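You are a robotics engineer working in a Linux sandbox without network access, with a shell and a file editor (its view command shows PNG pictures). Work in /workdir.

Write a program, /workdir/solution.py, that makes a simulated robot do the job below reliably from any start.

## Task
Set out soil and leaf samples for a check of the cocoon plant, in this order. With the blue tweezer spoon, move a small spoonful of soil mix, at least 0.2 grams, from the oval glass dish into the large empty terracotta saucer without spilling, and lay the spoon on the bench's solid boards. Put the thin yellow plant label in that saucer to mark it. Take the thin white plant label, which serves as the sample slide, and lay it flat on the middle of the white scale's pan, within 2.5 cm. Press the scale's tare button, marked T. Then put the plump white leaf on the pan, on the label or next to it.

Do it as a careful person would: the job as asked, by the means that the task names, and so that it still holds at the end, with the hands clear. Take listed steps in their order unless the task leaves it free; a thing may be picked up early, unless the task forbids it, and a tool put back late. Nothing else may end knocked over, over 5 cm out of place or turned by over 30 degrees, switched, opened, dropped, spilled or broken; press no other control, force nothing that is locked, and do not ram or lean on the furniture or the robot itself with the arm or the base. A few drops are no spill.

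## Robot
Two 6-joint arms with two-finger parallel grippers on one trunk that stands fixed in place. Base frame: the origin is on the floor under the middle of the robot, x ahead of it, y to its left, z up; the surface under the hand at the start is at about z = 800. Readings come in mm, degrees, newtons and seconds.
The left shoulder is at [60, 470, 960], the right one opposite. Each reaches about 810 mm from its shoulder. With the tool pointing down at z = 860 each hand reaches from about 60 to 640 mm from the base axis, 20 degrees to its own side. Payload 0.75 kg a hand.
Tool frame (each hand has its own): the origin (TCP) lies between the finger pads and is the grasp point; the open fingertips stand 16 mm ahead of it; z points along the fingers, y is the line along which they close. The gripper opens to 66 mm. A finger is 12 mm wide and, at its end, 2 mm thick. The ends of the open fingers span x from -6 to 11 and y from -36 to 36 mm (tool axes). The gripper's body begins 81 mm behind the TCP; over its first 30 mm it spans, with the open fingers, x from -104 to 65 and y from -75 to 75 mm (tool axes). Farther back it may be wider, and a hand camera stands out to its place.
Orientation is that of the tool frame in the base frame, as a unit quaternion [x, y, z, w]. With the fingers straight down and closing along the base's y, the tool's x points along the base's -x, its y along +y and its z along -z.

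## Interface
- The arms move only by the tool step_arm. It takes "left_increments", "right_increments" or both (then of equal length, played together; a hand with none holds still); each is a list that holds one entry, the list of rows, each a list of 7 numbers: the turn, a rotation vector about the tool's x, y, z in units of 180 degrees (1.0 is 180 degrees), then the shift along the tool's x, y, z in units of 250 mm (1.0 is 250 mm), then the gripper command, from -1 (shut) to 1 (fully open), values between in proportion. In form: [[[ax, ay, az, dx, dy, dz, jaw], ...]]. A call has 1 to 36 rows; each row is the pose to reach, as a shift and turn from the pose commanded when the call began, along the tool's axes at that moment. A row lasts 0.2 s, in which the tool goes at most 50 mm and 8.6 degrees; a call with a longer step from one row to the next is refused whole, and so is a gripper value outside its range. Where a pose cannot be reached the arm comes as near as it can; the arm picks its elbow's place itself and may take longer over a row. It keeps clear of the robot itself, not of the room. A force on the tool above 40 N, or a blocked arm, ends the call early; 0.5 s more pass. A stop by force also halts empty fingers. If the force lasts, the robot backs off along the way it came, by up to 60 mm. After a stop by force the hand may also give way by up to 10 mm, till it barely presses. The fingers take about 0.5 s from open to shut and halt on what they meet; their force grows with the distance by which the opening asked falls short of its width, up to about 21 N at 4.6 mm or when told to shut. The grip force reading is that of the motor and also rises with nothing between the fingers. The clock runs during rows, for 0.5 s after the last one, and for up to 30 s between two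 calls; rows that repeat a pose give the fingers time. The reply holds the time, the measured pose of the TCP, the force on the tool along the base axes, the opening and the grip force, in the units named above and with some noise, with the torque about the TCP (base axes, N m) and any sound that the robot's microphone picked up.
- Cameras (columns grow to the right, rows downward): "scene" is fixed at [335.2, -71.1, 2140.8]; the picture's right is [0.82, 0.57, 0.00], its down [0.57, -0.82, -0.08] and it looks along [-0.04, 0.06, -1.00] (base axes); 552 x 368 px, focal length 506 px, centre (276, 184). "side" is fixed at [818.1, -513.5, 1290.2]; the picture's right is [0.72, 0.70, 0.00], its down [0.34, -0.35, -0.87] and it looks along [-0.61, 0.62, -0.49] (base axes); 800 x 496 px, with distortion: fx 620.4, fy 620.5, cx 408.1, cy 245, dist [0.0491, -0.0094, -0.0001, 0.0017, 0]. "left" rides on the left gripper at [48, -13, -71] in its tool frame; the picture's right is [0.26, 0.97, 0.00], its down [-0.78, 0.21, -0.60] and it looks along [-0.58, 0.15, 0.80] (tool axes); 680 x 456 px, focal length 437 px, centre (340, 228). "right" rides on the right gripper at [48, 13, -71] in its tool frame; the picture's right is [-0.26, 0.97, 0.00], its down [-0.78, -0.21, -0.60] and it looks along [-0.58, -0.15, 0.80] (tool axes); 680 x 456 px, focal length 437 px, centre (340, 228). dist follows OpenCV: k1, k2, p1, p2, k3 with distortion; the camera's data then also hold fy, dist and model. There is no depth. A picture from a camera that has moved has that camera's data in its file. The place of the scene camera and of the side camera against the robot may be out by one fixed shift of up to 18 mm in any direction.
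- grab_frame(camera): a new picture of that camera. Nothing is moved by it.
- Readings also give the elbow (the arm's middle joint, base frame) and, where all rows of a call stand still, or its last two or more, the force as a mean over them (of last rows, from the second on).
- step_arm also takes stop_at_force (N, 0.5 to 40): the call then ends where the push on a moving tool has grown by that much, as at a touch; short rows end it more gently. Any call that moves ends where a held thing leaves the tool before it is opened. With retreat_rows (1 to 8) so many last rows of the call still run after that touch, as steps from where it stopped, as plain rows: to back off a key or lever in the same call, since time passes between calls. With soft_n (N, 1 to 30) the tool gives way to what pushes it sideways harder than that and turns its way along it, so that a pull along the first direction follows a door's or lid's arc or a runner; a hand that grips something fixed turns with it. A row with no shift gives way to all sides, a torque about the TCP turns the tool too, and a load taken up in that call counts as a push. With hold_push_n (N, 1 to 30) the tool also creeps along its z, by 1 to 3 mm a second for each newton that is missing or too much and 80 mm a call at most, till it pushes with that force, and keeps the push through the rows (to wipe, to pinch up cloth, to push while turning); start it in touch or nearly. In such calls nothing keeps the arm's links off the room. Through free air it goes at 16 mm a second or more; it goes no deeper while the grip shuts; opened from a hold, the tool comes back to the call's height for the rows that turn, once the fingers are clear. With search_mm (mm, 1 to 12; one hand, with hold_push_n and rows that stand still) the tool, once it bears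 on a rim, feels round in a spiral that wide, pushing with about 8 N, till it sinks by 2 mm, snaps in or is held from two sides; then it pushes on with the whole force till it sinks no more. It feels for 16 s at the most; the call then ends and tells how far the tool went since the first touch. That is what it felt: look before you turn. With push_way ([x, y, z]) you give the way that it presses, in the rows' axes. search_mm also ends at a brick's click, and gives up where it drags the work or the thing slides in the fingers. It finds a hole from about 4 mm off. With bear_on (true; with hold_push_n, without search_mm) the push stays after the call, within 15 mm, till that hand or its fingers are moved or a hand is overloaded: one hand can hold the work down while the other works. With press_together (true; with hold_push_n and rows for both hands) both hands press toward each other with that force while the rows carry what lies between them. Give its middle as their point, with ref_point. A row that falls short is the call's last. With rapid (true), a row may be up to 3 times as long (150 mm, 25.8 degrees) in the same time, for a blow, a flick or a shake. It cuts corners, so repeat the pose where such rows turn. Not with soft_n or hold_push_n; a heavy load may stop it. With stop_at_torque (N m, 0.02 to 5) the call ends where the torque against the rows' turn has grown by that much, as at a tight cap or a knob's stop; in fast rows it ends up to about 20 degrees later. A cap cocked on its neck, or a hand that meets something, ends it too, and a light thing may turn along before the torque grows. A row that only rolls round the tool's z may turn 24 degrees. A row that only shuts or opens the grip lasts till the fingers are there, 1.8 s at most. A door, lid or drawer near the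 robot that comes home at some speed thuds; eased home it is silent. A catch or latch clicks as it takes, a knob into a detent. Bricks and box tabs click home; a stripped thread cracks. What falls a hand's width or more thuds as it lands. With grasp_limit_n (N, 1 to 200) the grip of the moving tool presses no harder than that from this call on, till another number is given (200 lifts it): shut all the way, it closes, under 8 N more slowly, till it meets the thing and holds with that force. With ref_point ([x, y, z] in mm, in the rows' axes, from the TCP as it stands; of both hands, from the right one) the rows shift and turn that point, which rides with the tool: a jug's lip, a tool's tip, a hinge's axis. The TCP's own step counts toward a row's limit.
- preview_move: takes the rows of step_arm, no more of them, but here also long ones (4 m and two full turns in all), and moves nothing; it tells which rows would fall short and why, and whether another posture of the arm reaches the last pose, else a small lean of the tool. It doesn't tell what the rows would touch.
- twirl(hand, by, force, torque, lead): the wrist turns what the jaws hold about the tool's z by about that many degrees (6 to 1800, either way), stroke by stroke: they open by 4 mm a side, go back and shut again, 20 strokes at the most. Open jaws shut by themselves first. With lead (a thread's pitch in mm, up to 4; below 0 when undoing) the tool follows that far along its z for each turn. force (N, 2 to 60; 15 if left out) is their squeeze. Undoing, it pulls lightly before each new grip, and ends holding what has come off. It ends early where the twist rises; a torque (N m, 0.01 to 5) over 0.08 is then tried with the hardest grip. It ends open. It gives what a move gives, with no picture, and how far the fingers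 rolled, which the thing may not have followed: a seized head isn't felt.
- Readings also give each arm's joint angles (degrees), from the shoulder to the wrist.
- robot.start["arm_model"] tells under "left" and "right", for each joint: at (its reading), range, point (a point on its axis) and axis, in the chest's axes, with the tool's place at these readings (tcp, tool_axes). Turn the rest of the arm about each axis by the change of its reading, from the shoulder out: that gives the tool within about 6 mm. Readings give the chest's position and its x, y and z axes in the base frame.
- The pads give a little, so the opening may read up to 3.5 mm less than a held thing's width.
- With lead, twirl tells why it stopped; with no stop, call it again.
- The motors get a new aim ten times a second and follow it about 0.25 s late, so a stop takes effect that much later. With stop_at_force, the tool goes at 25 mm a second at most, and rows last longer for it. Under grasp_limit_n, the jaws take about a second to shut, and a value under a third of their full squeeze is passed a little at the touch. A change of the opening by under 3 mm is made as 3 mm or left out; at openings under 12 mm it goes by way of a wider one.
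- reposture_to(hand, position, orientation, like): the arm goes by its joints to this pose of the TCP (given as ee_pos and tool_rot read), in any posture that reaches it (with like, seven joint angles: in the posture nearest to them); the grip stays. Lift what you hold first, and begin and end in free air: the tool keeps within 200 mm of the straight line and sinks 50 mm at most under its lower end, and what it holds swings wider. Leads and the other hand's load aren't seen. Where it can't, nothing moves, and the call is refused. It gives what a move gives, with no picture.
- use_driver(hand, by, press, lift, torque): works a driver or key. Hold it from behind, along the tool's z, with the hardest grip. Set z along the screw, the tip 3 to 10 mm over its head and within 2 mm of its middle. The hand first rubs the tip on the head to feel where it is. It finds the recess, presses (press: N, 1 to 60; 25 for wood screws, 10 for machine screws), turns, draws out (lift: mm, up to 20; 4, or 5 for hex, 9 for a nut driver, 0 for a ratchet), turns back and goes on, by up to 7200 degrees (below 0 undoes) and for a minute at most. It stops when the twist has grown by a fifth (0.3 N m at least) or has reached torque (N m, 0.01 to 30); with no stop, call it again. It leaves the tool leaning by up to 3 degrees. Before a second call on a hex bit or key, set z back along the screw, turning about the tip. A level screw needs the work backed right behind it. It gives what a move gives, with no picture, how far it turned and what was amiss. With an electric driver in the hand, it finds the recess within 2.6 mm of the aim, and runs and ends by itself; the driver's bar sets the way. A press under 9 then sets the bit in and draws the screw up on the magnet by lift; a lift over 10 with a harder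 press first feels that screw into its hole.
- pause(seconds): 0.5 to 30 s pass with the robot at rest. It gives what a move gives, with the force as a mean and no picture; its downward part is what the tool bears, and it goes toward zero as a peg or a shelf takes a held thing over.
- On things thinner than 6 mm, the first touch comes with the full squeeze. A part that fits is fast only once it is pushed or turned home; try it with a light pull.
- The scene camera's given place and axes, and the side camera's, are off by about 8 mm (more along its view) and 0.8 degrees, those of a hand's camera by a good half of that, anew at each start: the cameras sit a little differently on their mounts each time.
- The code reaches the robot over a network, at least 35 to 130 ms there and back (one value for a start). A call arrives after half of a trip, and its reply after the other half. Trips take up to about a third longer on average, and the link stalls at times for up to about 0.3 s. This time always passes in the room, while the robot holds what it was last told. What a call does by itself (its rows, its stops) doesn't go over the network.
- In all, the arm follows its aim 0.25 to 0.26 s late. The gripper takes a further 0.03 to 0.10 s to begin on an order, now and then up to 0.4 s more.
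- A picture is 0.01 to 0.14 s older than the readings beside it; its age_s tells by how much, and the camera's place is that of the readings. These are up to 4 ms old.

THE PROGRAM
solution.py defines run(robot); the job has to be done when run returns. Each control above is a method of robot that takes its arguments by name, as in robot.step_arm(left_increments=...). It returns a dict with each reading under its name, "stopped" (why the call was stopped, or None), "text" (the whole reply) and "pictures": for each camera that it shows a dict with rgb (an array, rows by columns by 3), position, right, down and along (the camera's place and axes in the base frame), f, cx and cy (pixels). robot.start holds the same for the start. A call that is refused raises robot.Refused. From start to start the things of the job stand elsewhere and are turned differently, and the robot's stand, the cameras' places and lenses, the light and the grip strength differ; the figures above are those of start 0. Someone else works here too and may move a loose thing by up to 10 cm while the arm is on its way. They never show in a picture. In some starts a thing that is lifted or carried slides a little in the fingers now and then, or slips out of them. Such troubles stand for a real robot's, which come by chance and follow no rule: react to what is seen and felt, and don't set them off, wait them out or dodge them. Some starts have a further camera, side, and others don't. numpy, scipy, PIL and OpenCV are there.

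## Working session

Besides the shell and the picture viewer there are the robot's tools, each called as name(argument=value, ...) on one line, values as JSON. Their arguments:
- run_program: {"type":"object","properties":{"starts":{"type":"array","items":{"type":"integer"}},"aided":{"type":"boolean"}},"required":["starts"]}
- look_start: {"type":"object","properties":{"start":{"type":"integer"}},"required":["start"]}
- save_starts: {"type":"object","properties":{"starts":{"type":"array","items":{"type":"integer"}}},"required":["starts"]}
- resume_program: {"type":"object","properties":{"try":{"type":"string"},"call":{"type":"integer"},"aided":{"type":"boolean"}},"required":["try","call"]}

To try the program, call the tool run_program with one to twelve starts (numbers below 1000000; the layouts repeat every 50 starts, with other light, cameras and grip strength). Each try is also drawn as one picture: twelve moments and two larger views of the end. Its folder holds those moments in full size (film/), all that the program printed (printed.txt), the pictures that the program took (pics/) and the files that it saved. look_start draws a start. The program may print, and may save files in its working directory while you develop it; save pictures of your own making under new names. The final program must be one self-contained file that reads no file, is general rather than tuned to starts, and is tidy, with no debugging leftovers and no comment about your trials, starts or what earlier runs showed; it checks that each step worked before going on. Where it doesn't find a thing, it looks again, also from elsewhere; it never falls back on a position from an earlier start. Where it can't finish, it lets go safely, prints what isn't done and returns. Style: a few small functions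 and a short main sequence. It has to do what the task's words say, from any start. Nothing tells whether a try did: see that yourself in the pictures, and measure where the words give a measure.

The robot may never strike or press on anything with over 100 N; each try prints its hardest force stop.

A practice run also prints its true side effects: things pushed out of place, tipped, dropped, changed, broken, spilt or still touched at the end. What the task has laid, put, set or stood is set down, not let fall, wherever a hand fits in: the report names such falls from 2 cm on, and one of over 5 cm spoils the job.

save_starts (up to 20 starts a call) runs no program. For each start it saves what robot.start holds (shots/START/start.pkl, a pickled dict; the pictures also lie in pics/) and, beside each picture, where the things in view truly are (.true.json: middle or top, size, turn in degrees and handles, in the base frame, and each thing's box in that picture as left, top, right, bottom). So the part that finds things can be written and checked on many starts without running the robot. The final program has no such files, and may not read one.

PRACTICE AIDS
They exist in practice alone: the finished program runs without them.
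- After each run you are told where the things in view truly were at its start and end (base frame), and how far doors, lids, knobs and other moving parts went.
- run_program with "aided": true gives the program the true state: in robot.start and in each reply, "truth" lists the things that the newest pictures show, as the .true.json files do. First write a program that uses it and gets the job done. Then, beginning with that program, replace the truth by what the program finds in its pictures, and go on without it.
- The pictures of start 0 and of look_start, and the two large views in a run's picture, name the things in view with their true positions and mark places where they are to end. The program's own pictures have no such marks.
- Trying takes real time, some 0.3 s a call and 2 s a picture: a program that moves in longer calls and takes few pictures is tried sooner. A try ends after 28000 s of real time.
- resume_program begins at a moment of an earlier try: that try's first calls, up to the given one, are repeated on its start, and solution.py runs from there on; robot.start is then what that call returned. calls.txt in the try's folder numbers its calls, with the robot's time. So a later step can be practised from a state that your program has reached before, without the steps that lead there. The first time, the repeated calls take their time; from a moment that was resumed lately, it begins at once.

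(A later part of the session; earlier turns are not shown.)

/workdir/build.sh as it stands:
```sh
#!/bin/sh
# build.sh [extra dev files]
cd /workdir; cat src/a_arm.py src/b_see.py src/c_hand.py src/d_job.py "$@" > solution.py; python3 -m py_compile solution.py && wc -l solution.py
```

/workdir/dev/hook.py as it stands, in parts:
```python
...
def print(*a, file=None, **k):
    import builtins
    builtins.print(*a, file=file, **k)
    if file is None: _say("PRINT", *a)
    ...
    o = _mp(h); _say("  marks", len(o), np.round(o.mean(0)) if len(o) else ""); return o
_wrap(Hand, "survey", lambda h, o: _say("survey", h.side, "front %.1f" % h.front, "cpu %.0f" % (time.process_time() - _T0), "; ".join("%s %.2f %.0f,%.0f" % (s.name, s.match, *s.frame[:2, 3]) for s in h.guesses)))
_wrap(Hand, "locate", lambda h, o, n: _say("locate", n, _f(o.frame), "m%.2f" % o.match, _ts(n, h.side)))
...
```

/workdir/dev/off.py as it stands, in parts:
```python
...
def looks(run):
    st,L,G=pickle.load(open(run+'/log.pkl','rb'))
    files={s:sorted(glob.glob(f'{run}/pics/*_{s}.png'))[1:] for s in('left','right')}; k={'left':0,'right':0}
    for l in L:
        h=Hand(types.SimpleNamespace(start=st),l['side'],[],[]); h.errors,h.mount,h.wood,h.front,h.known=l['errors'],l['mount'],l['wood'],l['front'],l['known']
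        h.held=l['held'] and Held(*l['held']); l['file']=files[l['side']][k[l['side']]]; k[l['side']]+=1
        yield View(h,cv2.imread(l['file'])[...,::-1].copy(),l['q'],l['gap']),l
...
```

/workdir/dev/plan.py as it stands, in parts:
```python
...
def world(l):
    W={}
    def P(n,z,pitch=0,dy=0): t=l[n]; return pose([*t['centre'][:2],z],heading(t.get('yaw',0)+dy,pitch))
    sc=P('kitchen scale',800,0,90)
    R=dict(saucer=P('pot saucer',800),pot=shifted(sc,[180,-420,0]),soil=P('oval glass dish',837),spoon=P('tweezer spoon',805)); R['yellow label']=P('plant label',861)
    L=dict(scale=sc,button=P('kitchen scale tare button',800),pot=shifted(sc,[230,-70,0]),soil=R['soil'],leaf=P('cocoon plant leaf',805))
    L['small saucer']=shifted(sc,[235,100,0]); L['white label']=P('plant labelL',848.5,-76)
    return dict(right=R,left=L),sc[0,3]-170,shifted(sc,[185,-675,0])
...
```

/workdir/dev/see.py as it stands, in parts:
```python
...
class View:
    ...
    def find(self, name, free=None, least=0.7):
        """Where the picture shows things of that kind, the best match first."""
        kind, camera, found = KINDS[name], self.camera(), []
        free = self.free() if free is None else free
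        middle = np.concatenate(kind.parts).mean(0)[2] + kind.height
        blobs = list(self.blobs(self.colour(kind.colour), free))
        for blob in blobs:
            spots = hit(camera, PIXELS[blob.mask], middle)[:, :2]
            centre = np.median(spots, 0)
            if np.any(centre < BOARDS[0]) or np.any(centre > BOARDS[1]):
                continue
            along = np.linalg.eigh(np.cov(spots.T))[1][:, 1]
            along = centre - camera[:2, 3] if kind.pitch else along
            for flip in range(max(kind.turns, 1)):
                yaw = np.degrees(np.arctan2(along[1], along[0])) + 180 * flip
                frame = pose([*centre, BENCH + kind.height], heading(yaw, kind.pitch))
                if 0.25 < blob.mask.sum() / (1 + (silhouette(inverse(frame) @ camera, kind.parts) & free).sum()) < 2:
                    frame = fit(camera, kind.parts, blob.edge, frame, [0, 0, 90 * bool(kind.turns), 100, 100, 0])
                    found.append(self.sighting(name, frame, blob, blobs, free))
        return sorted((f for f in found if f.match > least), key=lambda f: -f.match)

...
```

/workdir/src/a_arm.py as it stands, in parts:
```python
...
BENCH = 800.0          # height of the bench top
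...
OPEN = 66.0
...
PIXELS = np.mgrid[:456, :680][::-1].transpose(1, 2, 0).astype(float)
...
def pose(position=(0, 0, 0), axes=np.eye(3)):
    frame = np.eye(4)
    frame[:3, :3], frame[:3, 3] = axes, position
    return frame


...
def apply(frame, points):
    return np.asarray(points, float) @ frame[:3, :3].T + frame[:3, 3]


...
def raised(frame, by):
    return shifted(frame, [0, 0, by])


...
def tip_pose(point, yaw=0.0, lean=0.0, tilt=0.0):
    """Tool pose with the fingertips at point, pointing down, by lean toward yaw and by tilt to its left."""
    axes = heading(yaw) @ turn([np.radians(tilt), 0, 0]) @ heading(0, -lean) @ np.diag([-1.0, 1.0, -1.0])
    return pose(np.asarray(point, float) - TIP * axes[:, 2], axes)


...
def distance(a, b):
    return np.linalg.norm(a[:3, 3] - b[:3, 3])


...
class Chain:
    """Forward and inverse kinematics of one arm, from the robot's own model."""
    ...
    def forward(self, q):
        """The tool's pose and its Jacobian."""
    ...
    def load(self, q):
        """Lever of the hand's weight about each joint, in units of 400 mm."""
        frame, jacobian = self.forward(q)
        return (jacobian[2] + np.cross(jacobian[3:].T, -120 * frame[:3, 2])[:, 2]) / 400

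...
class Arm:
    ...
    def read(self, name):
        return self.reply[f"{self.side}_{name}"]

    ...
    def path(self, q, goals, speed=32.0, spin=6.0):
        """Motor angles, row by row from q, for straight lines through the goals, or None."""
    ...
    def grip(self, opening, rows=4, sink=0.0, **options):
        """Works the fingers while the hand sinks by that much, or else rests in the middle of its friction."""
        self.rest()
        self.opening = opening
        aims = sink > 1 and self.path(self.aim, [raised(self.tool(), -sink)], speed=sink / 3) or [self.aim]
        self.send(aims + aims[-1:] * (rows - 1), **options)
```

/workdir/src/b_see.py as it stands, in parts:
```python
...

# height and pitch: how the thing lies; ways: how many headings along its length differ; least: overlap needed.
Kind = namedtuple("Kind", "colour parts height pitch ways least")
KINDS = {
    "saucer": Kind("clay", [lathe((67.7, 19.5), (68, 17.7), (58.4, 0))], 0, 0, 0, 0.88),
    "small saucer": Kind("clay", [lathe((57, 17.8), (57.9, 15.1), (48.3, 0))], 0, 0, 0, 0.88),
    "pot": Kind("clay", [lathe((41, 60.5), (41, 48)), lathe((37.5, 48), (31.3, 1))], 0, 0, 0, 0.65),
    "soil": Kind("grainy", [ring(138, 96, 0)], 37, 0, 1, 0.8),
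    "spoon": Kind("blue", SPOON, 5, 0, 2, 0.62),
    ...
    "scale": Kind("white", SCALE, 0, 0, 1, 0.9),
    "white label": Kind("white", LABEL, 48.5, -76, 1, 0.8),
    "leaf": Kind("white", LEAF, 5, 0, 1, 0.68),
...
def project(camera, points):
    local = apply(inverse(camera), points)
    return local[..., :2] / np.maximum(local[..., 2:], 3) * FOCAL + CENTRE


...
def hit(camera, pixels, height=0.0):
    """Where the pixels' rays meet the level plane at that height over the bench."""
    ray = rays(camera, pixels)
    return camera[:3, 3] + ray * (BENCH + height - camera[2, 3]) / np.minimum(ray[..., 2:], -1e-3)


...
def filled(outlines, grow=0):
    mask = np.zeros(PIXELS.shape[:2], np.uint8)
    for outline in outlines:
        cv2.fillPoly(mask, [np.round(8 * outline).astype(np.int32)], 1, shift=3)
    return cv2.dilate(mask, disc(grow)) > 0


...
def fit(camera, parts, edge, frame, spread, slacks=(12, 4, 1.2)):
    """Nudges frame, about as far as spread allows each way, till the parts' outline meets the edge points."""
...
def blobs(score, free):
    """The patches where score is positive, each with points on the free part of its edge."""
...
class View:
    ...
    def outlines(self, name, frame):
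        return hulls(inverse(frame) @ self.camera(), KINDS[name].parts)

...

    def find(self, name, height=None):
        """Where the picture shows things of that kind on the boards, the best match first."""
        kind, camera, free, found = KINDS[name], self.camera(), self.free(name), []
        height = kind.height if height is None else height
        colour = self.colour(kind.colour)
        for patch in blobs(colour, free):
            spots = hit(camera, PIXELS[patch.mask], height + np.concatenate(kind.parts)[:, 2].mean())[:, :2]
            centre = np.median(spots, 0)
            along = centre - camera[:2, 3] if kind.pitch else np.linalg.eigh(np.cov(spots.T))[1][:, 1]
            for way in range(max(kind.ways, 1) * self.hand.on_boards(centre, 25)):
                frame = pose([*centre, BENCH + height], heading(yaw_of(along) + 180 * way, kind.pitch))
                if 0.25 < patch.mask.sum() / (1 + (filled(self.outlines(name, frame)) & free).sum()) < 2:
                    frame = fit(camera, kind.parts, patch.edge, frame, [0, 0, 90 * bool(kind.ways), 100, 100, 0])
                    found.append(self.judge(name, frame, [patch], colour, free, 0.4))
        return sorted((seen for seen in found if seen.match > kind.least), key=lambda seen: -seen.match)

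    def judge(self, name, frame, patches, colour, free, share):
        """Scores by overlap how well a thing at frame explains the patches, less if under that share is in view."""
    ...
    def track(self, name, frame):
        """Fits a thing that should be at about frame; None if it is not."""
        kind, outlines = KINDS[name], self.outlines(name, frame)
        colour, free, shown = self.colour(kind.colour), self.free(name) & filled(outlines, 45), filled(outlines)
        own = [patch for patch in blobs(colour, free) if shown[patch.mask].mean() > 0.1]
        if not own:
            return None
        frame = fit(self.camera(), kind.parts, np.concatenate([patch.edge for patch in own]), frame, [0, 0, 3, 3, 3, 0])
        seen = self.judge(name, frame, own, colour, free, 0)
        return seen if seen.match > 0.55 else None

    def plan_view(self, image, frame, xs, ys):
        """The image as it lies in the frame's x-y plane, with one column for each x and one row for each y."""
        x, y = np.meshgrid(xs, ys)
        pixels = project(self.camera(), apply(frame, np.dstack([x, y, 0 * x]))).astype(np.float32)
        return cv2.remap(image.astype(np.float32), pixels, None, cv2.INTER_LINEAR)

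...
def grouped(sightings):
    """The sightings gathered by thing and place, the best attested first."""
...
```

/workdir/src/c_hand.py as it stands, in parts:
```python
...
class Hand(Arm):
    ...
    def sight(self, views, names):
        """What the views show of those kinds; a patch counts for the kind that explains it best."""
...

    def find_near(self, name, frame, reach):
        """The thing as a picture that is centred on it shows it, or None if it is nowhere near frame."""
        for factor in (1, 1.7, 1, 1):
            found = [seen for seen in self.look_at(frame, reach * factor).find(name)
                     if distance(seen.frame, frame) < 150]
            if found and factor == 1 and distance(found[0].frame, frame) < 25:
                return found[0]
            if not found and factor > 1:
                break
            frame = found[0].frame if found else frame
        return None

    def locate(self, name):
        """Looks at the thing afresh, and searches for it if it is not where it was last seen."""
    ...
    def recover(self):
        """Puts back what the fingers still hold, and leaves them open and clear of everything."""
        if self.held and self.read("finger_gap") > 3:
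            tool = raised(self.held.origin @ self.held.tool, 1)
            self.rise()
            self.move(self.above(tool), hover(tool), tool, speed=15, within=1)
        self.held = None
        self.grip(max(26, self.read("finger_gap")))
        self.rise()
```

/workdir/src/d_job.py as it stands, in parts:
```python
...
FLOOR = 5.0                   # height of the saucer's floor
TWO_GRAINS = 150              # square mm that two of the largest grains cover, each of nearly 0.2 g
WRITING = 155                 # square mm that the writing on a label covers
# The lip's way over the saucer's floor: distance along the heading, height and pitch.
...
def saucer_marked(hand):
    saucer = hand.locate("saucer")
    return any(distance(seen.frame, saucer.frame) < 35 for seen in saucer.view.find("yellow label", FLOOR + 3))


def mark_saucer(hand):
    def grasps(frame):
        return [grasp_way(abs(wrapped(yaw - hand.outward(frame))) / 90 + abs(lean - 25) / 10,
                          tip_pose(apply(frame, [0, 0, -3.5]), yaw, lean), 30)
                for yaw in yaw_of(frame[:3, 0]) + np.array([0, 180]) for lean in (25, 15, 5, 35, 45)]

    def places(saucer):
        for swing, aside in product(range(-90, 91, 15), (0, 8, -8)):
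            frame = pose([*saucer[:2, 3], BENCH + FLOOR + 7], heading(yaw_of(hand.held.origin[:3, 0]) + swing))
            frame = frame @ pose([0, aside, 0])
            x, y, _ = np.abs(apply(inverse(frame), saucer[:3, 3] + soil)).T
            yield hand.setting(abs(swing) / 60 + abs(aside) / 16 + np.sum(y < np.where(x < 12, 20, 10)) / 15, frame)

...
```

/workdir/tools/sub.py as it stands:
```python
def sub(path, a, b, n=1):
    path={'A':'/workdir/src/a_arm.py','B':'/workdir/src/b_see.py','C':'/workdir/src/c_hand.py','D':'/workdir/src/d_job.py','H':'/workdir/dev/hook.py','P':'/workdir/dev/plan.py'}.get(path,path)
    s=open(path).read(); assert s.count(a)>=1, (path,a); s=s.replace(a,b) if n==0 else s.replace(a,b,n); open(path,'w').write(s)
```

View /workdir/view/a.png

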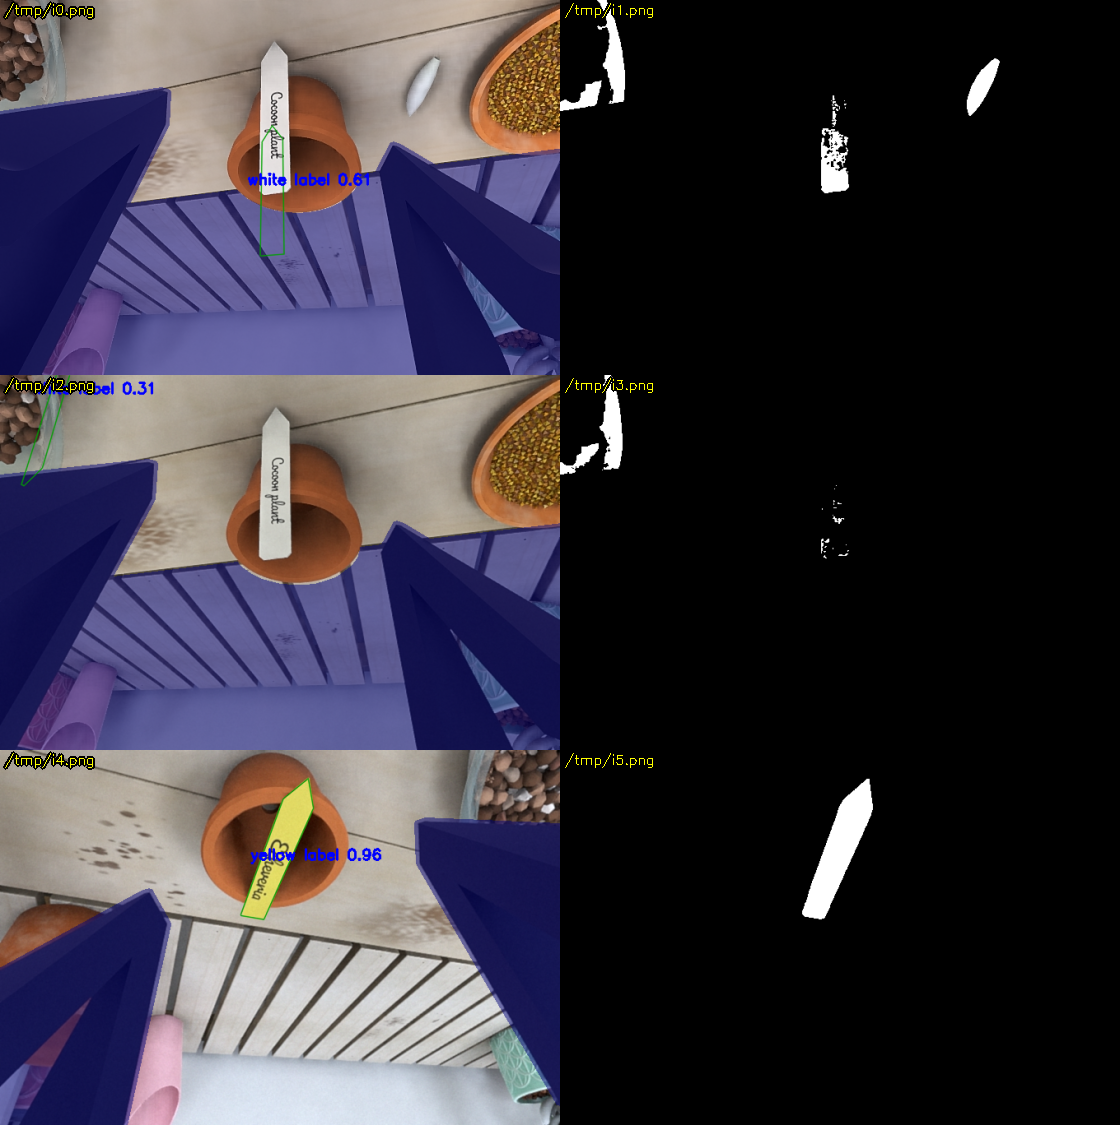

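```bash
cd /workdir && grep -E "^\[(7[5-9]|8[0-9]|9[0-1]) " runs/029_start17/dev.txt | cut -c1-170; echo; grep -E "^\[(12[5-9]|13[0-9]) " runs/029_start31/dev.txt | cut -c1-170; echo;  grep -E "^\[(18[5-9]|19[0-9]|20[0-9]) " runs/029_start63/dev.txt | cut -c1-170; grep -A2 "strokes = " old/src_0450/d_job.py
```

```text
[75 166s] locate saucer (478.5 -208.9 800.0 | 86 -0) m0.99 true [480.0, -210.0, 810.0] y-90.0 t0
[75 166s] == saucer_marked False
[77 168s] locate saucer (479.0 -208.6 800.0 | 84 -0) m0.99 true [480.0, -210.0, 810.0] y-90.0 t0
[77 168s]   granules 650
[79 171s] locate yellow label (619.3 -178.7 861.0 | -0 -0) m0.97 true [620.0, -180.0, 861.0] y0.0 t0
[79 171s]   way cost 0.4 room 46 z axis [ 0.42 -0.   -0.91]
[82 176s]   track yellow label (619.7 -178.2 861.0 | -0 -0) m0.98 d0.6 true [620.0, -180.0, 861.0] y0.0 t0
[88 183s]   closed in, off by [1.4 2.3 2.3] force [-20.0, -12.3, -0.2]
[89 185s]   grip 0 -> 0.0 tip [ 621.8 -174.8  864.6]
[89 185s] PRINT mark_saucer: the yellow label is not between the fingers
[90 186s]   grip 26 -> 25.9 tip [ 621.6 -174.7  866.7]
[91 188s] == recover None
[91 188s] == mark_saucer None

[126 273s]   track white label (574.9 172.1 848.5 | -2 -76) m0.99 d3.2 true [576.0, 170.0, 848.0] y0.0 t76
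[128 276s]   closed in, off by [ 0.7 -1.2  0.7] force [-10.2, 7.1, 4.8]
[129 279s]     ~ white label [576.0, 170.0, 848.0] -> [572.0, 170.0, 848.0] 1.0 72
[129 279s]   grip 0 -> 15.6 tip [587.8 171.3 883.9]
[130 281s]   way cost 0.0 room 32 z axis [-0.29  0.01 -0.96]
[133 288s]       held white label [ 2.3 -1.6 -1.5] yaw/tilt -2.0 8 exp (404.7 241.7 864.5 | -2 -0) gap 15.6
[133 288s]   track scale (385.7 240.7 800.0 | -180 -0) m1.00 d0.5 true [390.0, 240.0, 809.0] y-90.0 t0
[135 291s]   closed in, off by [-0.1  0.6 -0.6] force [0.7, 0.4, 4.7]
[136 293s]   grip 28 -> 27.6 tip [441.  240.  820.4]
[137 295s] == lay_slide None

[185 371s] locate leaf (624.3 245.2 805.0 | -146 -0) m0.82 true [628.0, 249.0, 805.0] y35.0 t30
[185 371s]   way cost 8.3 room 12 z axis [ 0.12 -0.21 -0.97]
[189 380s]   track leaf (623.6 243.2 805.0 | -146 -0) m0.83 d2.0 true [628.0, 249.0, 805.0] y35.0 t30
[195 387s]   closed in, off by [ 3.1 -3.5  1.8] force [-18.7, 7.2, 1.9]
[196 391s]     ~ cocoon plant leaf [628.0, 249.0, 805.0] -> [631.0, 248.0, 805.0] 75.0 29
[196 391s]   grip 0 -> 10.8 tip [626.7 239.3 804.1]
[197 393s]   way cost 0.8 room 58 z axis [ 0.03  0.26 -0.97]
[201 405s]       held leaf [0.4 4.8 0.1] yaw/tilt -141.0 28 exp (405.5 256.2 863.9 | -1 -0) gap 10.8
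[201 405s]   track scale (386.4 236.9 800.0 | -180 -0) m1.00 d0.8 true [390.0, 240.0, 809.0] y-90.0 t0
[207 413s]   closed in, off by [ 0.2 -0.8  1.8] force [2.0, -1.9, 6.0]
[208 414s]   grip 23 -> 22.8 tip [404.7 261.  825.1]
[209 416s] == add_leaf None
```

```bash
cd /workdir && cat > dev/t4.py <<'E'
exec(open('dev/off.py').read())
np.set_printoptions(precision=2,suppress=True,linewidth=200)
run,a,b=sys.argv[1],int(sys.argv[2]),int(sys.argv[3])
st,L,G=pickle.load(open('runs/'+run+'/log.pkl','rb'))
for side,aim,d,q,c,n,f in G:
    if a<=n<=b:
        ch=Chain(st,side)
        print(n,'dir',d.astype(int),'q-aim',np.degrees(q-aim),'q-cmd',np.degrees(q-c),'xyz err',ch.forward(q)[0][:3,3]-ch.forward(aim)[0][:3,3],f)
E
python3 dev/t4.py 029_start17 80 90;echo; python3 dev/t4.py 029_start63 187 197; grep -n "strokes\|depth" old/src_0450/d_job.py | head
```

```text
80 dir [ 1  1 -1 -1 -1  1] q-aim [-0.1  -0.84  0.87  0.08  0.07 -0.39] q-cmd [-0.05 -0.09  1.41  0.13  0.05 -0.02] xyz err [-2.11 -2.37  3.32] [-18.5, -11.8, -0.6]
81 dir [ 1  1 -1 -1 -1  1] q-aim [-0.07 -0.27  0.35  0.06  0.03 -0.34] q-cmd [-0.09  0.08  1.29  0.17  0.06 -0.24] xyz err [-0.77 -1.23  0.62] [-18.9, -12.2, -1.2]
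83 dir [-1  1 -1 -1 -1  1] q-aim [ 0.19  0.18 -0.49 -0.06  0.63 -0.21] q-cmd [ 0.22  0.55  0.46  0.08  0.66 -0.14] xyz err [-0.95  1.32  0.48] [-20.2, -12.3, 0.3]
84 dir [-1 -1  1 -1 -1  1] q-aim [-0.24 -0.36  0.37  0.17 -0.26 -0.1 ] q-cmd [-0.08  3.16  0.14  0.26  0.17 -0.17] xyz err [ 0.7  -1.92  1.75] [20.7, 14.7, -1.5]
85 dir [ 1  1 -1 -1  1  1] q-aim [-0.27 -0.35  0.64  0.26 -0.63 -0.19] q-cmd [-0.28  0.14  1.25  0.46 -0.76 -0.33] xyz err [ 0.6  -1.82  0.26] [-4.8, -2.1, 3.9]
86 dir [ 1  1 -1 -1  1  1] q-aim [-0.08  0.15  0.39 -0.21 -0.32  0.05] q-cmd [-0.28  0.4   1.4   0.18 -0.85 -0.22] xyz err [-0.1  -1.52 -3.64] [-20.0, -14.0, 0.1]
87 dir [ 1  1 -1  1  1  1] q-aim [ 0.08  0.26 -0.34  0.45  0.53 -0.01] q-cmd [-0.17  0.61  0.95 -0.08 -0.23 -0.25] xyz err [-1.6   1.28 -1.64] [-20.3, -13.5, 0.2]
88 dir [-1  1 -1 -1 -1  1] q-aim [ 0.1   0.16 -0.66 -0.03  0.09  0.48] q-cmd [0.11 0.52 0.62 0.22 0.34 0.24] xyz err [1.48 2.02 2.34] [-20.0, -12.3, -0.2]
89 dir [0 0 0 0 0 0] q-aim [ 0.1  -0.11 -0.66 -0.09  0.61  0.06] q-cmd [-0.03  1.72 -0.   -0.23  0.35  0.15] xyz err [0.6 1.  4.8] [6.9, 3.8, 0.9]
90 dir [0 0 0 0 0 0] q-aim [-0.02  0.04 -0.55  0.21  0.69 -0.03] q-cmd [-0.15  1.87  0.11  0.06  0.44  0.06] xyz err [-0.1 -0.   2.1] [-10.0, -6.6, -4.8]

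187 dir [-1  1 -1  1 -1 -1] q-aim [-0.2  -0.65  1.03  0.34  0.05 -0.38] q-cmd [-0.02  0.03  1.54  0.08  0.28 -0.21] xyz err [-2.93  2.03  0.91] [-26.6, 8.8, 0.0]
188 dir [-1  1 -1 -1 -1  1] q-aim [-0.22 -0.43  0.89  0.24 -0.82 -0.4 ] q-cmd [-0.19 -0.15  1.8   0.31 -0.57 -0.5 ] xyz err [0.37 1.68 0.01] [-21.9, 8.4, -0.2]
190 dir [ 1  1  1  1 -1  1] q-aim [-0.14  0.42  0.12 -0.28  0.26  0.08] q-cmd [-0.16  0.71  0.46 -0.3   0.52 -0.02] xyz err [-1.53  3.02 -5.42] [-26.8, 10.4, 1.9]
191 dir [ 1 -1  1  1 -1  1] q-aim [-0.14  0.23  0.03 -0.14 -0.22  0.09] q-cmd [-0.26  3.23  0.45 -0.36  0.22  0.05] xyz err [ 0.77  1.82 -2.52] [-2.5, 1.3, -7.9]
192 dir [ 1 -1  1  1  1  1] q-aim [ 0.03  0.25 -0.74 -0.09  0.58  0.08] q-cmd [-0.19  3.41 -0.3  -0.41  0.54  0.1 ] xyz err [ 0.77 -0.38  1.18] [-6.8, 3.5, -8.2]
193 dir [ 1 -1  1  1 -1  1] q-aim [ 0.17  0.11 -0.57 -0.13  0.38  0.06] q-cmd [-0.03  3.45 -0.54 -0.51  0.68  0.14] xyz err [ 0.47 -1.68  1.78] [4.7, -1.7, -7.2]
194 dir [ 1 -1  1  1 -1  1] q-aim [ 0.17 -0.07 -0.44 -0.01  0.08  0.07] q-cmd [ 0.09  3.35 -0.8  -0.47  0.64  0.19] xyz err [ 1.17 -2.28  3.18] [32.5, -10.8, -3.2]
195 dir [ 1  1 -1  1 -1  1] q-aim [ 0.05  0.61 -1.42  0.54  0.35 -0.23] q-cmd [-0.03  1.19 -0.52  0.06  0.91 -0.13] xyz err [ 3.04 -3.51  1.76] [-18.7, 7.2, 1.9]
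196 dir [ 0  1  1  0 -1 -1] q-aim [-0.01  0.04  0.18  0.2  -0.23  0.05] q-cmd [-0.04  0.61 -0.17 -0.03  0.32 -0.03] xyz err [-0.28 -0.34 -1.25] [-13.4, 5.7, 3.1]
197 dir [-1 -1  1 -1  1  1] q-aim [ 0.07 -0.52  0.45 -0.22 -0.7  -0.03] q-cmd [ 0.1   2.88  0.09 -0.16 -0.34  0.09] xyz err [ 1.27 -0.29  3.17] [28.9, -10.5, -3.1]
197:    clicked = any("click" in hand.move(raised(tool, -depth), speed=3) for depth in (3, 6, 9, 13, 17))
```

```bash
cd /workdir && grep -A8 "^def scoop" old/src_0450/d_job.py | cut -c1-170; grep -B1 -A3 "^SCOOP" old/src_0450/d_job.py | cut -c1-200; for r in 024 025; do python3 tools/sum.py $r | grep -oE "^[0-9]+ |g[0-9]+" | tr '\n' ' '; echo; done; python3 - <<'E'
import glob,re
# lip height error against yield
for d in sorted(glob.glob('/workdir/runs/02[89]_*')):
    T=open(d+'/dev.txt').read()
    h=re.findall(r'held spoon \[(.*?)\] yaw/tilt (\S+) (\S+) exp \((.*?)\)',T)
    g=re.findall(r'granules (\d+)',T)
    z=re.findall(r'way cost ([\d.]+) room \S+ z axis \[(.*?)\]\n.*held spoon',T)
    print(d[-9:],h[0][0],h[0][2],h[0][3].split('|')[1],'g',g[1],'cost',z[0][0] if z else '')
E
```

```text
def scoop(hand):
    """Dips the spoon at a fresh spot, well away from the dish's wall."""
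    soil, ways = hand.known["soil"], []
    for dx, dy, yaw, flatter in product(range(-105, 106, 15), range(-60, 61, 10), range(0, 180, 15), (0, 5, 10)):
        spoons = spoon_course(apply(soil, [dx, dy, 0]), yaw, np.minimum(SCOOP, [99, 99, 35 - flatter]))
        points = np.concatenate([apply(spoon, SPOON_POINTS) for spoon in spoons])
        low = apply(inverse(soil), points[points[:, 2] < BENCH + 62])
        outermost = np.hypot(low[:, 0] / 138, low[:, 1] / 96).max()
        if outermost < 0.9:
# The lip's way through the soil and over the saucer's floor: distance along the heading, height and pitch.
SCOOP = [(-85, 65, 20), (-30, 28, 35), (-15, 8, 35), (12, -17, 35), (22, -17, 25), (25, 8, 10), (27, 38, -4)]
POUR = [(0, 70, -4), (2, 32, 0), (7, 23, 30), (10, 23, 60), (10, 25, 85)]
SPOON_POINTS = np.concatenate([np.linspace([-73, y, 0], [71, y, 0], 12) for y in (-10, 10)])

0  g0 g245 g280 16  g0 g105 g195 g207 
13  g0 g0 g139 g636 g605 25  g0 g30 g336 g313 g309 g309 g322 30  g0 g443 g489 36  g0 g95 g536 g518 5  g0 g122 g206 g213 58  g0 g254 g257 66  g0 g95 g286 g278 g302 g287 g281 g308 g317 g305 g297 g304 g308 g294 g302 g297 g297 g292 g294 g309 7  g0 g388 g390 
8_start13 -5.   2.4  0.1 20  75 20 g 0 cost 0.1
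8_start24 -0.9 -9.3  0.7 20  75 20 g 830 cost 0.0
8_start25 -2.2  0.1  0.4 21  75 20 g 287 cost 4.0
28_start3 -3.8 -5.7 -0.1 20  90 20 g 952 cost 1.0
8_start30 -1.8 -0.7 -1.6 20  75 20 g 721 cost 1.0
8_start37 -2.6 -3.5  0.1 20  75 20 g 857 cost 2.0
8_start40 -1.1 -6.4  0.7 20  75 20 g 717 cost 0.7
8_start66 -0.8 -2.3  1.  20  75 20 g 373 cost 0.0
9_start17 -1.6 -1.6  0.9 20  75 20 g 573 cost 0.0
29_start2 -3.2 -2.7  1.2 20  75 20 g 691 cost 0.9
9_start20 -1.8  0.3 -0.3 21  75 20 g 1101 cost 0.0
9_start23 -2.4  5.2 -0.4 20  75 20 g 933 cost 0.0
9_start29 -1.9 -8.7  0.3 21  75 20 g 575 cost 0.2
9_start31  0.5 -2.6 -0.2 20  75 20 g 1091 cost 0.0
9_start32  1.8  0.6 -0.  20  75 20 g 1468 cost 1.9
9_start33 -0.9  4.5  0.1 20  90 20 g 700 cost 1.0
9_start44 -2.4 -4.3 -0.6 21  75 20 g 276 cost 0.5
9_start45  0.3 -3.4 -0.1 20  90 20 g 507 cost 1.0
9_start47  -1.4 -10.    1.  20  75 20 g 569 cost 0.0
9_start63 -4.6  0.4 -0.8 20  75 20 g 848 cost 0.3
```

```bash
cd /workdir && cat > /tmp/e.py <<'E'
exec(open('tools/sub.py').read())
sub('B','''    def find(self, name, height=None):
        """Where the picture shows things of that kind on the boards, the best match first."""
        kind, camera, free, found = KINDS[name], self.camera(), self.free(name), []
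        height = kind.height if height is None else height
        colour = self.colour(kind.colour)
        for patch in blobs(colour, free):
            spots = hit(camera, PIXELS[patch.mask], height + np.concatenate(kind.parts)[:, 2].mean())[:, :2]
''','''    def shades(self, kind):
        """The colour maps to try for a kind; white is so close to the wood that it gets several cuts."""
        colour = self.colour(kind.colour)
        return [colour + ease for ease in ((0, 0.035, 0.07) if kind.colour == "white" else (0,))]

    def find(self, name):
        """Where the picture shows things of that kind on the boards, the best match first."""
        kind, camera, free, found = KINDS[name], self.camera(), self.free(name), []
        for colour, patch in ((colour, patch) for colour in self.shades(kind) for patch in blobs(colour, free)):
            spots = hit(camera, PIXELS[patch.mask], kind.height + np.concatenate(kind.parts)[:, 2].mean())[:, :2]
''')
sub('B','''frame = pose([*centre, BENCH + height], heading''','''frame = pose([*centre, BENCH + kind.height], heading''')
sub('B','''        kind, outlines = KINDS[name], self.outlines(name, frame)
        colour, free, shown = self.colour(kind.colour), self.free(name) & filled(outlines, 45), filled(outlines)
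        own = [patch for patch in blobs(colour, free) if shown[patch.mask].mean() > 0.1]
        if not own:
            return None
        frame = fit(self.camera(), kind.parts, np.concatenate([patch.edge for patch in own]), frame, [0, 0, 3, 3, 3, 0])
        seen = self.judge(name, frame, own, colour, free, 0)
        return seen if seen.match > 0.55 else None
''','''        kind, outlines, found = KINDS[name], self.outlines(name, frame), []
        free, shown = self.free(name) & filled(outlines, 45), filled(outlines)
        for colour in self.shades(kind):
            own = [patch for patch in blobs(colour, free) if shown[patch.mask].mean() > 0.1]
            if own:
                edge = np.concatenate([patch.edge for patch in own])
                fitted = fit(self.camera(), kind.parts, edge, frame, [0, 0, 3, 3, 3, 0])
                found.append(self.judge(name, fitted, own, colour, free, 0))
        return max((seen for seen in found if seen.match > 0.55), key=lambda seen: seen.match, default=None)
''')
sub('C','''self.grip(max(26, self.read("finger_gap")))''','''self.grip(np.clip(self.read("finger_gap"), 26, OPEN))''')
sub('D','''    saucer = hand.locate("saucer")
    return any(distance(seen.frame, saucer.frame) < 35 for seen in saucer.view.find("yellow label", FLOOR + 3))
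''','''    """Whether half a label's worth of yellow shows within the saucer's rim."""
    seen, span = hand.locate("saucer"), np.arange(-65, 65.1)
    yellow = seen.view.plan_view((seen.view.colour("yellow") > 0) & seen.view.free(), raised(seen.frame, 10), span, span)
    return yellow[np.hypot(*np.meshgrid(span, span)) < 65].sum() > LABEL_AREA / 2
''')
sub('D','''WRITING = 155 ''','''LABEL_AREA = 1500             # square mm
WRITING = 155 ''')
sub('D','''    soil, ways = hand.known["soil"], []
    strokes = {pitch: [(-85, 65, 20), (-35, 28, pitch), (-25, 6, pitch), (15, -depth, pitch), (30, 2 - depth, pitch - 4),
                       (35, 0, 11), (36, 38, -4)] for pitch, depth in ((30, 24), (24, 21), (19, 17))}
''','''    soil, ways = hand.known["soil"], []
    depths = np.array([21, 19.5, 17]) + 1.5 * min(len(hand.holes), 3)     # deeper after a spoonful that fell short
    strokes = {pitch: [(-85, 65, 20), (-35, 28, pitch), (-25, 6, pitch), (15, -depth, pitch), (30, 2 - depth, pitch - 4),
                       (35, 0, 11), (36, 38, -4)] for pitch, depth in zip((30, 24, 19), depths)}
''')
sub('D','''tip_pose(apply(frame, [0, 0, -3.5]), yaw, lean), 30)''','''tip_pose(apply(frame, [0, 0, -5]), yaw, lean), 30)''')
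sub('D','''BENCH + FLOOR + 7], heading''','''BENCH + FLOOR + 9], heading''')
E
python3 /tmp/e.py; cat > dev/t5.py <<'E'
exec(open('dev/off.py').read())
import glob
for run in sorted(glob.glob('runs/02[4589]_*')):
    if not os.path.exists(run+'/log.pkl'): continue
    out=[];cnt={}
    for v,l in looks(run):
        if l['side']!='left' or 'find_near' not in l['by'] or l['held']: continue
        for name,tn in (('white label','white label'),('leaf','cocoon plant leaf'),('scale','kitchen scale')):
            if name in l['known'] and np.linalg.norm(project(v.camera(),l['known'][name][:3,3])-[340,140])<15 and cnt.get(name,0)<1:
                cnt[name]=1
                ms=[]
                for e in (0,.035,.07):
                    v.shades=lambda kind,e=e:[v.colour(kind.colour)+e]
                    f=[s for s in v.find(name) if distance(s.frame,l['known'][name])<30]
                    ms.append('%.2f(%+.0f,%+.0f)'%(f[0].match,*(f[0].frame[:2,3]-l['truth'][tn]['centre'][:2])) if f else '-')
                out.append(name[:3]+' '+' '.join(ms))
    print(run[5:].replace('start',''),' | '.join(out))
E
python3 dev/t5.py
```

```text
024_0 sca 1.00(-4,-0) 0.99(-4,-0) 0.99(-4,-0) | whi 0.96(-1,-2) 0.95(-1,-2) 0.94(-1,-2) | lea 0.87(-1,-0) 0.85(-1,-0) 0.82(-1,-1)
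024_16 sca 0.99(+6,+0) 0.99(+5,+1) 0.95(+7,+1) | whi 0.83(+20,-4) 0.94(+8,-1) 0.96(+7,-1) | lea 0.86(+11,-1) 0.85(+10,-2) 0.82(+10,-2)
025_13 sca 1.00(-5,-2) 0.99(-5,-2) 0.97(-5,-2) | whi 0.96(-3,-4) 0.95(-4,-4) 0.94(-4,-4) | lea 0.84(-5,-4) 0.81(-5,-4) -
025_25 
025_30 sca 1.00(-1,-6) 0.99(-1,-6) 0.98(-2,-5) | whi 0.87(+3,-7) 0.96(-1,-6) 0.95(-1,-6)
025_36 sca 1.00(+1,-0) 0.99(+1,-0) 0.97(+1,-0) | whi 0.96(+3,-1) 0.96(+3,-1) 0.96(+2,-1) | lea 0.89(+3,+2) 0.88(+3,+2) 0.86(+3,+1)
025_5 sca 0.99(+1,+2) 0.98(+1,+2) 0.97(+1,+2) | whi 0.97(+3,-0) 0.97(+3,-0) 0.95(+2,+0) | lea 0.86(+1,+1) 0.83(-0,+2) -
025_58 sca 1.00(+5,-1) 0.99(+5,-1) 0.95(+4,-1) | whi 0.94(+6,-2) 0.96(+6,-2) 0.96(+6,-1) | lea 0.83(+5,-1) 0.83(+4,-1) 0.80(+4,-1)
025_66 
025_7 sca 0.99(-1,-1) 0.99(-2,-1) 0.97(-3,-1) | whi 0.92(-0,-2) 0.95(-0,-2) 0.95(-1,-2) | lea 0.88(-1,+0) 0.85(-1,+1) 0.83(-1,+0)
028_13 
028_24 sca 1.00(-6,-1) 0.99(-6,-1) 0.98(-6,-1) | whi 0.84(+8,-5) 0.95(-3,-2) 0.95(-3,-2) | lea 0.86(-3,-0) 0.85(-5,-0) 0.82(-5,+0)
028_25 sca 0.99(+8,-2) 0.99(+8,-2) 0.98(+7,-2) | whi 0.96(+9,-2) 0.97(+9,-2) 0.96(+9,-2) | lea 0.80(+10,-3) 0.80(+9,-2) 0.78(+9,-2)
028_3 sca 1.00(-5,-1) 0.99(-5,-1) 0.97(-6,-1) | whi 0.95(-4,-2) 0.96(-4,-2) 0.95(-5,-2) | lea 0.85(-3,-2) 0.82(-4,-3) -
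028_30 sca 0.99(-1,-6) 0.99(-1,-6) 0.98(-2,-5) | whi - 0.96(-1,-6) 0.96(-1,-6) | lea 0.84(+2,-7) 0.84(+1,-7) 0.82(+1,-7)
028_37 sca 1.00(+0,+2) 0.99(+0,+2) 0.98(+0,+2) | whi 0.96(+3,+1) 0.96(+2,+1) 0.95(+1,+2) | lea 0.88(+0,+3) 0.83(-0,+3) 0.73(-3,+3)
028_40 sca 1.00(-8,+0) 0.99(-8,+0) 0.96(-8,+1) | whi 0.96(-6,-2) 0.97(-7,-2) 0.95(-7,-2) | lea 0.86(-7,-1) 0.87(-8,-1) -
028_66 sca 1.00(+4,+1) 0.99(+4,+1) 0.92(+4,+1) | whi 0.94(+7,-0) 0.98(+6,-0) 0.98(+5,+0) | lea 0.83(+7,-1) 0.83(+7,-1) 0.83(+6,-1)
029_17 sca 0.99(+3,+0) 0.99(+3,+1) 0.98(+3,+1) | whi 0.88(+7,-1) 0.96(+5,-0) 0.96(+4,-0)
029_2 
029_20 sca 1.00(+4,-2) 0.99(+4,-2) 0.97(+3,-2) | whi - 0.95(+5,-3) 0.96(+5,-3)
029_23 sca 1.00(-2,-2) 0.99(-2,-2) 0.97(-2,-2) | whi 0.92(+3,-4) 0.95(+1,-3) 0.96(-0,-3) | lea 0.82(-2,-3) 0.83(-2,-3) 0.81(-3,-3)
029_29 sca 0.99(-3,+2) 0.99(-3,+3) - | whi 0.94(-1,+1) 0.96(-2,+1) 0.95(-3,+1) | lea 0.84(-1,+1) 0.82(-1,+1) -
029_31 sca 0.99(-4,+1) 0.98(-4,+1) 0.95(-4,+1) | whi 0.93(-4,+0) 0.95(-4,+1) 0.95(-4,+1) | lea 0.82(-3,-0) 0.81(-4,-0) 0.73(-5,+1)
029_32 sca 0.99(-12,-1) 0.99(-12,-1) 0.98(-13,-1) | whi 0.95(-10,-1) 0.97(-10,-1) 0.96(-11,-1) | lea 0.85(-11,-0) 0.85(-12,-1) -
029_33 sca 1.00(-5,-1) 0.99(-5,-1) 0.98(-5,-1) | whi 0.96(-4,-2) 0.96(-4,-2) 0.95(-4,-2) | lea 0.84(-2,-1) 0.84(-3,-1) 0.72(-5,-1)
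029_44 sca 0.99(+4,+0) 0.99(+3,+0) 0.97(+3,+0) | whi - 0.94(+4,-2) 0.96(+4,-2)
029_45 sca 0.99(-2,-0) 0.98(-3,+0) - | whi 0.96(-1,-1) 0.96(-2,-1) 0.94(-2,-1) | lea 0.93(-1,+1) 0.93(-1,+1) 0.90(-1,+1)
029_47 sca 1.00(+4,+0) 0.99(+3,-0) 0.98(+3,-0) | whi 0.93(+5,-1) 0.96(+5,-1) 0.96(+4,-1) | lea 0.89(+4,+0) 0.87(+3,+1) 0.80(+2,+1)
029_63 sca 0.99(-4,-3) 0.99(-4,-3) 0.96(-5,-3) | whi 0.92(-3,-4) 0.95(-3,-4) 0.95(-3,-4)
```

```bash
cd /workdir && cat > dev/t6.py <<'E'
exec(open('dev/off.py').read())
import glob
for run in sorted(glob.glob(sys.argv[1])):
    if not os.path.exists(run+'/log.pkl'): continue
    LL=[(v,l) for v,l in looks(run) if l['side']=='left']
    if len(LL)<11: continue
    sv=[v for v,l in LL[:10]]; ref=LL[10][0].hand
    h=ref; keep=dict(h.known); h.known={}; h.landmarks=["scale", "button", "small saucer"]; h.names=h.landmarks+["pot", "soil", "white label", "leaf"]
    for v in sv: v.hand=h
    t=time.process_time()
    gs=grouped(h.sight(sv,h.names)); tr=LL[10][1]['truth']
    o=[]
    for name,tn in (('leaf','cocoon plant leaf'),('white label','white label'),('scale','kitchen scale')):
        o.append(name[:4]+': '+' '.join('%s%.1f/%.2f'%('T' if np.hypot(*(g[0].frame[:2,3]-tr[tn]['centre'][:2]))<25 else 'F',sum(s.match**4 for s in g),g[0].match) for g in gs if g[0].name==name)[:44])
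    print(run[5:].replace('start',''),' | '.join(o),'cpu %.0f'%(time.process_time()-t),flush=True)
E
(python3 dev/t6.py 'runs/029_*' > /tmp/a.txt &  python3 dev/t6.py 'runs/02[58]_*' > /tmp/b.txt; wait); cat /tmp/a.txt /tmp/b.txt
```

```text
029_17 leaf: T3.7/0.92 F0.8/0.83 F0.7/0.93 F0.7/0.79 F0.5 | whit: T4.5/0.95 | scal: T5.8/1.00 cpu 7
029_20 leaf: T5.0/0.92 F0.8/0.79 F0.5/0.85 F0.5/0.72 F0.4 | whit: T6.3/0.97 | scal: T6.7/1.00 cpu 8
029_23 leaf: T4.2/0.87 F0.6/0.88 F0.4/0.80 F0.4/0.78 F0.3 | whit: T3.8/0.98 | scal: T6.7/1.00 cpu 7
029_29 leaf: T5.2/0.92 F0.9/0.85 F0.6/0.89 F0.6/0.89 F0.6 | whit: T3.6/0.94 | scal: T2.7/1.00 F0.7/0.93 F0.7/0.91 cpu 9
029_31 leaf: T4.6/0.87 F1.1/0.89 F1.0/0.78 F0.8/0.95 F0.6 | whit: T5.5/0.98 | scal: T5.8/1.00 cpu 8
029_32 leaf: T2.7/0.87 F0.7/0.71 F0.5/0.73 F0.5/0.83 F0.4 | whit: T3.3/0.96 | scal: T5.9/1.00 cpu 7
029_33 leaf: T3.2/0.91 F0.5/0.85 F0.5/0.83 F0.4/0.78 F0.4 | whit: T6.8/0.98 | scal: T5.9/1.00 cpu 7
029_44 leaf: T5.1/0.93 F0.5/0.84 F0.5/0.84 F0.3/0.77 F0.3 | whit: T6.1/0.97 | scal: T5.9/1.00 cpu 7
029_45 leaf: T5.1/0.94 F1.4/0.86 F1.0/0.84 F0.8/0.74 F0.6 | whit: T3.8/0.96 F0.5/0.83 | scal: T3.9/0.99 cpu 8
029_47 leaf: T4.8/0.91 F1.1/0.83 F0.8/0.94 F0.5/0.86 F0.4 | whit: T4.5/0.97 | scal: T5.9/1.00 cpu 8
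029_63 leaf: T4.1/0.93 F0.7/0.91 F0.6/0.89 F0.6/0.87 F0.5 | whit: T6.0/0.97 | scal: T6.7/1.00 cpu 7
025_13 leaf: T4.2/0.95 F0.9/0.89 F0.6/0.88 F0.6/0.74 F0.6 | whit: T5.6/0.97 | scal: T5.9/1.00 cpu 7
025_30 leaf: T1.7/0.91 F0.4/0.82 F0.4/0.81 F0.4/0.80 F0.4 | whit: T5.6/0.98 F0.5/0.83 F0.4/0.82 | scal: T4.9/1.00 cpu 7
025_36 leaf: T4.8/0.92 F0.9/0.83 F0.5/0.86 F0.5/0.75 F0.5 | whit: T5.6/0.98 | scal: T6.6/1.00 cpu 7
025_5 leaf: T4.0/0.89 F0.8/0.83 F0.7/0.85 F0.6/0.89 F0.6 | whit: T5.8/0.97 F0.5/0.84 | scal: T6.5/1.00 cpu 8
025_58 leaf: T4.6/0.93 F1.3/0.85 F0.7/0.90 F0.5/0.85 F0.5 | whit: T3.6/0.94 | scal: T5.8/1.00 F0.9/0.97 cpu 8
025_7 leaf: T5.3/0.93 F0.7/0.90 F0.6/0.89 F0.6/0.76 F0.6 | whit: T5.2/0.97 | scal: T6.7/1.00 cpu 8
028_24 leaf: T3.7/0.92 F1.4/0.83 F0.5/0.86 F0.5/0.85 F0.3 | whit: T3.7/0.97 | scal: T7.6/1.00 cpu 8
028_25 leaf: T4.0/0.90 F0.6/0.76 F0.5/0.85 F0.5/0.83 F0.4 | whit: T4.9/0.97 | scal: T5.9/1.00 F0.9/0.97 cpu 7
028_3 leaf: T3.8/0.87 F1.1/0.91 F0.8/0.87 F0.6/0.89 F0.5 | whit: T5.4/0.97 | scal: T5.9/1.00 cpu 7
028_30 leaf: T1.6/0.91 F0.7/0.77 F0.5/0.83 F0.5/0.82 F0.4 | whit: T5.4/0.97 F0.5/0.83 | scal: T4.9/1.00 cpu 6
028_37 leaf: T5.0/0.94 F0.8/0.87 F0.6/0.80 F0.6/0.88 F0.5 | whit: T5.2/0.97 | scal: T5.9/1.00 cpu 8
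028_40 leaf: T5.1/0.91 F0.8/0.83 F0.6/0.76 F0.6/0.87 F0.5 | whit: T5.6/0.99 F0.5/0.83 F0.4/0.82 | scal: T6.5/1.00 cpu 8
028_66 leaf: T2.5/0.85 F1.0/0.88 F0.6/0.79 F0.6/0.75 F0.5 | whit: T3.4/0.95 | scal: T6.8/1.00 cpu 7
```

```bash
cd /workdir && cat > dev/t7.py <<'E'
exec(open('dev/off.py').read())
import glob
ims=[]
for run in sorted(glob.glob('runs/02[4589]_*')):
    if not os.path.exists(run+'/log.pkl'): continue
    out=[]
    for v,l in looks(run):
        if l['side']!='left' or 'find_near' not in l['by'] or l['held']: continue
        name,tn='leaf','cocoon plant leaf'
        if name in l['known'] and np.linalg.norm(project(v.camera(),l['known'][name][:3,3])-[340,140])<25:
            for e in (-.03,0,.035,.07):
                v.shades=lambda kind,e=e:[v.colour(kind.colour)+e]
                f=v.find(name)
                out.append('%g:'%e+','.join(('T' if distance(s.frame,l['known'][name])<20 else 'F')+'%.2f'%s.match for s in f))
            break
    if out: print(run[5:].replace('start',''),' | '.join(out))
E
python3 dev/t7.py
```

```text
024_0 -0.03:T0.86 | 0:T0.87 | 0.035:T0.85 | 0.07:T0.82,F0.71
024_16 -0.03:T0.80 | 0:T0.86 | 0.035:T0.85 | 0.07:T0.82
025_13 -0.03:T0.83 | 0:T0.84 | 0.035:T0.81 | 0.07:
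025_36 -0.03:T0.90 | 0:T0.89 | 0.035:T0.88 | 0.07:T0.86
025_5 -0.03:T0.86 | 0:T0.86 | 0.035:T0.83 | 0.07:
025_58 -0.03:T0.82,F0.74 | 0:T0.83 | 0.035:T0.83 | 0.07:T0.80,F0.74,F0.71
025_7 -0.03:T0.87 | 0:T0.88 | 0.035:T0.85 | 0.07:T0.83,F0.72
028_24 -0.03:T0.81 | 0:T0.86 | 0.035:T0.85 | 0.07:T0.82
028_25 -0.03:T0.80 | 0:T0.80 | 0.035:T0.80 | 0.07:T0.78
028_3 -0.03:T0.84 | 0:T0.85 | 0.035:T0.82 | 0.07:
028_30 -0.03:T0.83 | 0:T0.84 | 0.035:T0.84 | 0.07:T0.82
028_37 -0.03:T0.89 | 0:T0.88 | 0.035:T0.83 | 0.07:F0.93,T0.73
028_40 -0.03:T0.86 | 0:T0.86 | 0.035:T0.87,F0.69 | 0.07:F0.74
028_66 -0.03:T0.84 | 0:T0.83 | 0.035:T0.83 | 0.07:T0.83
029_17 -0.03:T0.79 | 0:T0.86 | 0.035:T0.86 | 0.07:T0.82
029_23 -0.03:T0.81 | 0:T0.82 | 0.035:T0.83 | 0.07:T0.81,F0.73
029_29 -0.03:T0.84 | 0:T0.84 | 0.035:T0.82 | 0.07:
029_31 -0.03:T0.81 | 0:T0.82 | 0.035:T0.81 | 0.07:T0.73
029_32 -0.03:T0.83 | 0:T0.85 | 0.035:T0.85 | 0.07:
029_33 -0.03:T0.84 | 0:T0.84 | 0.035:T0.84 | 0.07:T0.72
029_45 -0.03:T0.91 | 0:T0.93 | 0.035:T0.93 | 0.07:T0.90
029_47 -0.03:T0.85 | 0:T0.89 | 0.035:T0.87 | 0.07:T0.80,F0.69
029_63 -0.03:T0.84 | 0:T0.82 | 0.035:T0.81 | 0.07:T0.75
```

```bash
cd /workdir && cat > /tmp/e.py <<'E'
exec(open('tools/sub.py').read())
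sub('B','''        """The colour maps to try for a kind; white is so close to the wood that it gets several cuts."""
        colour = self.colour(kind.colour)
        return [colour + ease for ease in ((0, 0.035, 0.07) if kind.colour == "white" else (0,))]
''','''        colour = self.colour(kind.colour)
        return [colour + ease for ease in kind.eases]
''')
sub('B','''# height and pitch: how the thing lies; ways: how many headings along its length differ; least: overlap needed.
Kind = namedtuple("Kind", "colour parts height pitch ways least")
''','''# height and pitch: how the thing lies; ways: how many headings along its length differ; least: overlap needed;
# eases: the slack to try in its colour, for an upright thing takes on the tint of the wood.
Kind = namedtuple("Kind", "colour parts height pitch ways least eases", defaults=[(0,)])
''')
sub('B','''LABEL, 48.5, -76, 1, 0.8),''','''LABEL, 48.5, -76, 1, 0.85, (0.01, 0.045, 0.08)),''')
E
python3 /tmp/e.py; ./build.sh dev/hook.py; cat /tmp/p.txt | cut -c1-150 | tail -5; grep -c . /tmp/p.txt; grep -ci "trouble\|no way" /tmp/p.txt
```

```text
1258 solution.py
45  cream 73 q5 25 q3 51 soil -14 leaf 0 | ways 0.0 1.0 0.2 0.0 0.3 0.8 0.0 0.0 0.0 3.6 0.4
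46  cream 31 q5 24 q3 64 soil -14 leaf 1 | ways 0.9 0.2 0.2 0.0 0.3 0.0 0.0 0.0 0.0 0.1 0.4
47  cream 74 q5 18 q3 53 soil -14 leaf 1 | ways 0.0 0.0 0.2 0.0 0.3 0.8 0.0 0.0 0.0 3.4 1.6
48  cream 60 q5 24 q3 57 soil -14 leaf 1 | ways 0.0 0.3 0.2 1.0 0.3 0.8 0.0 0.0 0.0 1.8 0.4
49  cream 62 q5 27 q3 53 soil -14 leaf 1 | ways 0.0 0.0 0.2 0.5 0.3 0.8 0.0 0.0 0.0 0.6 0.3
50
0
```

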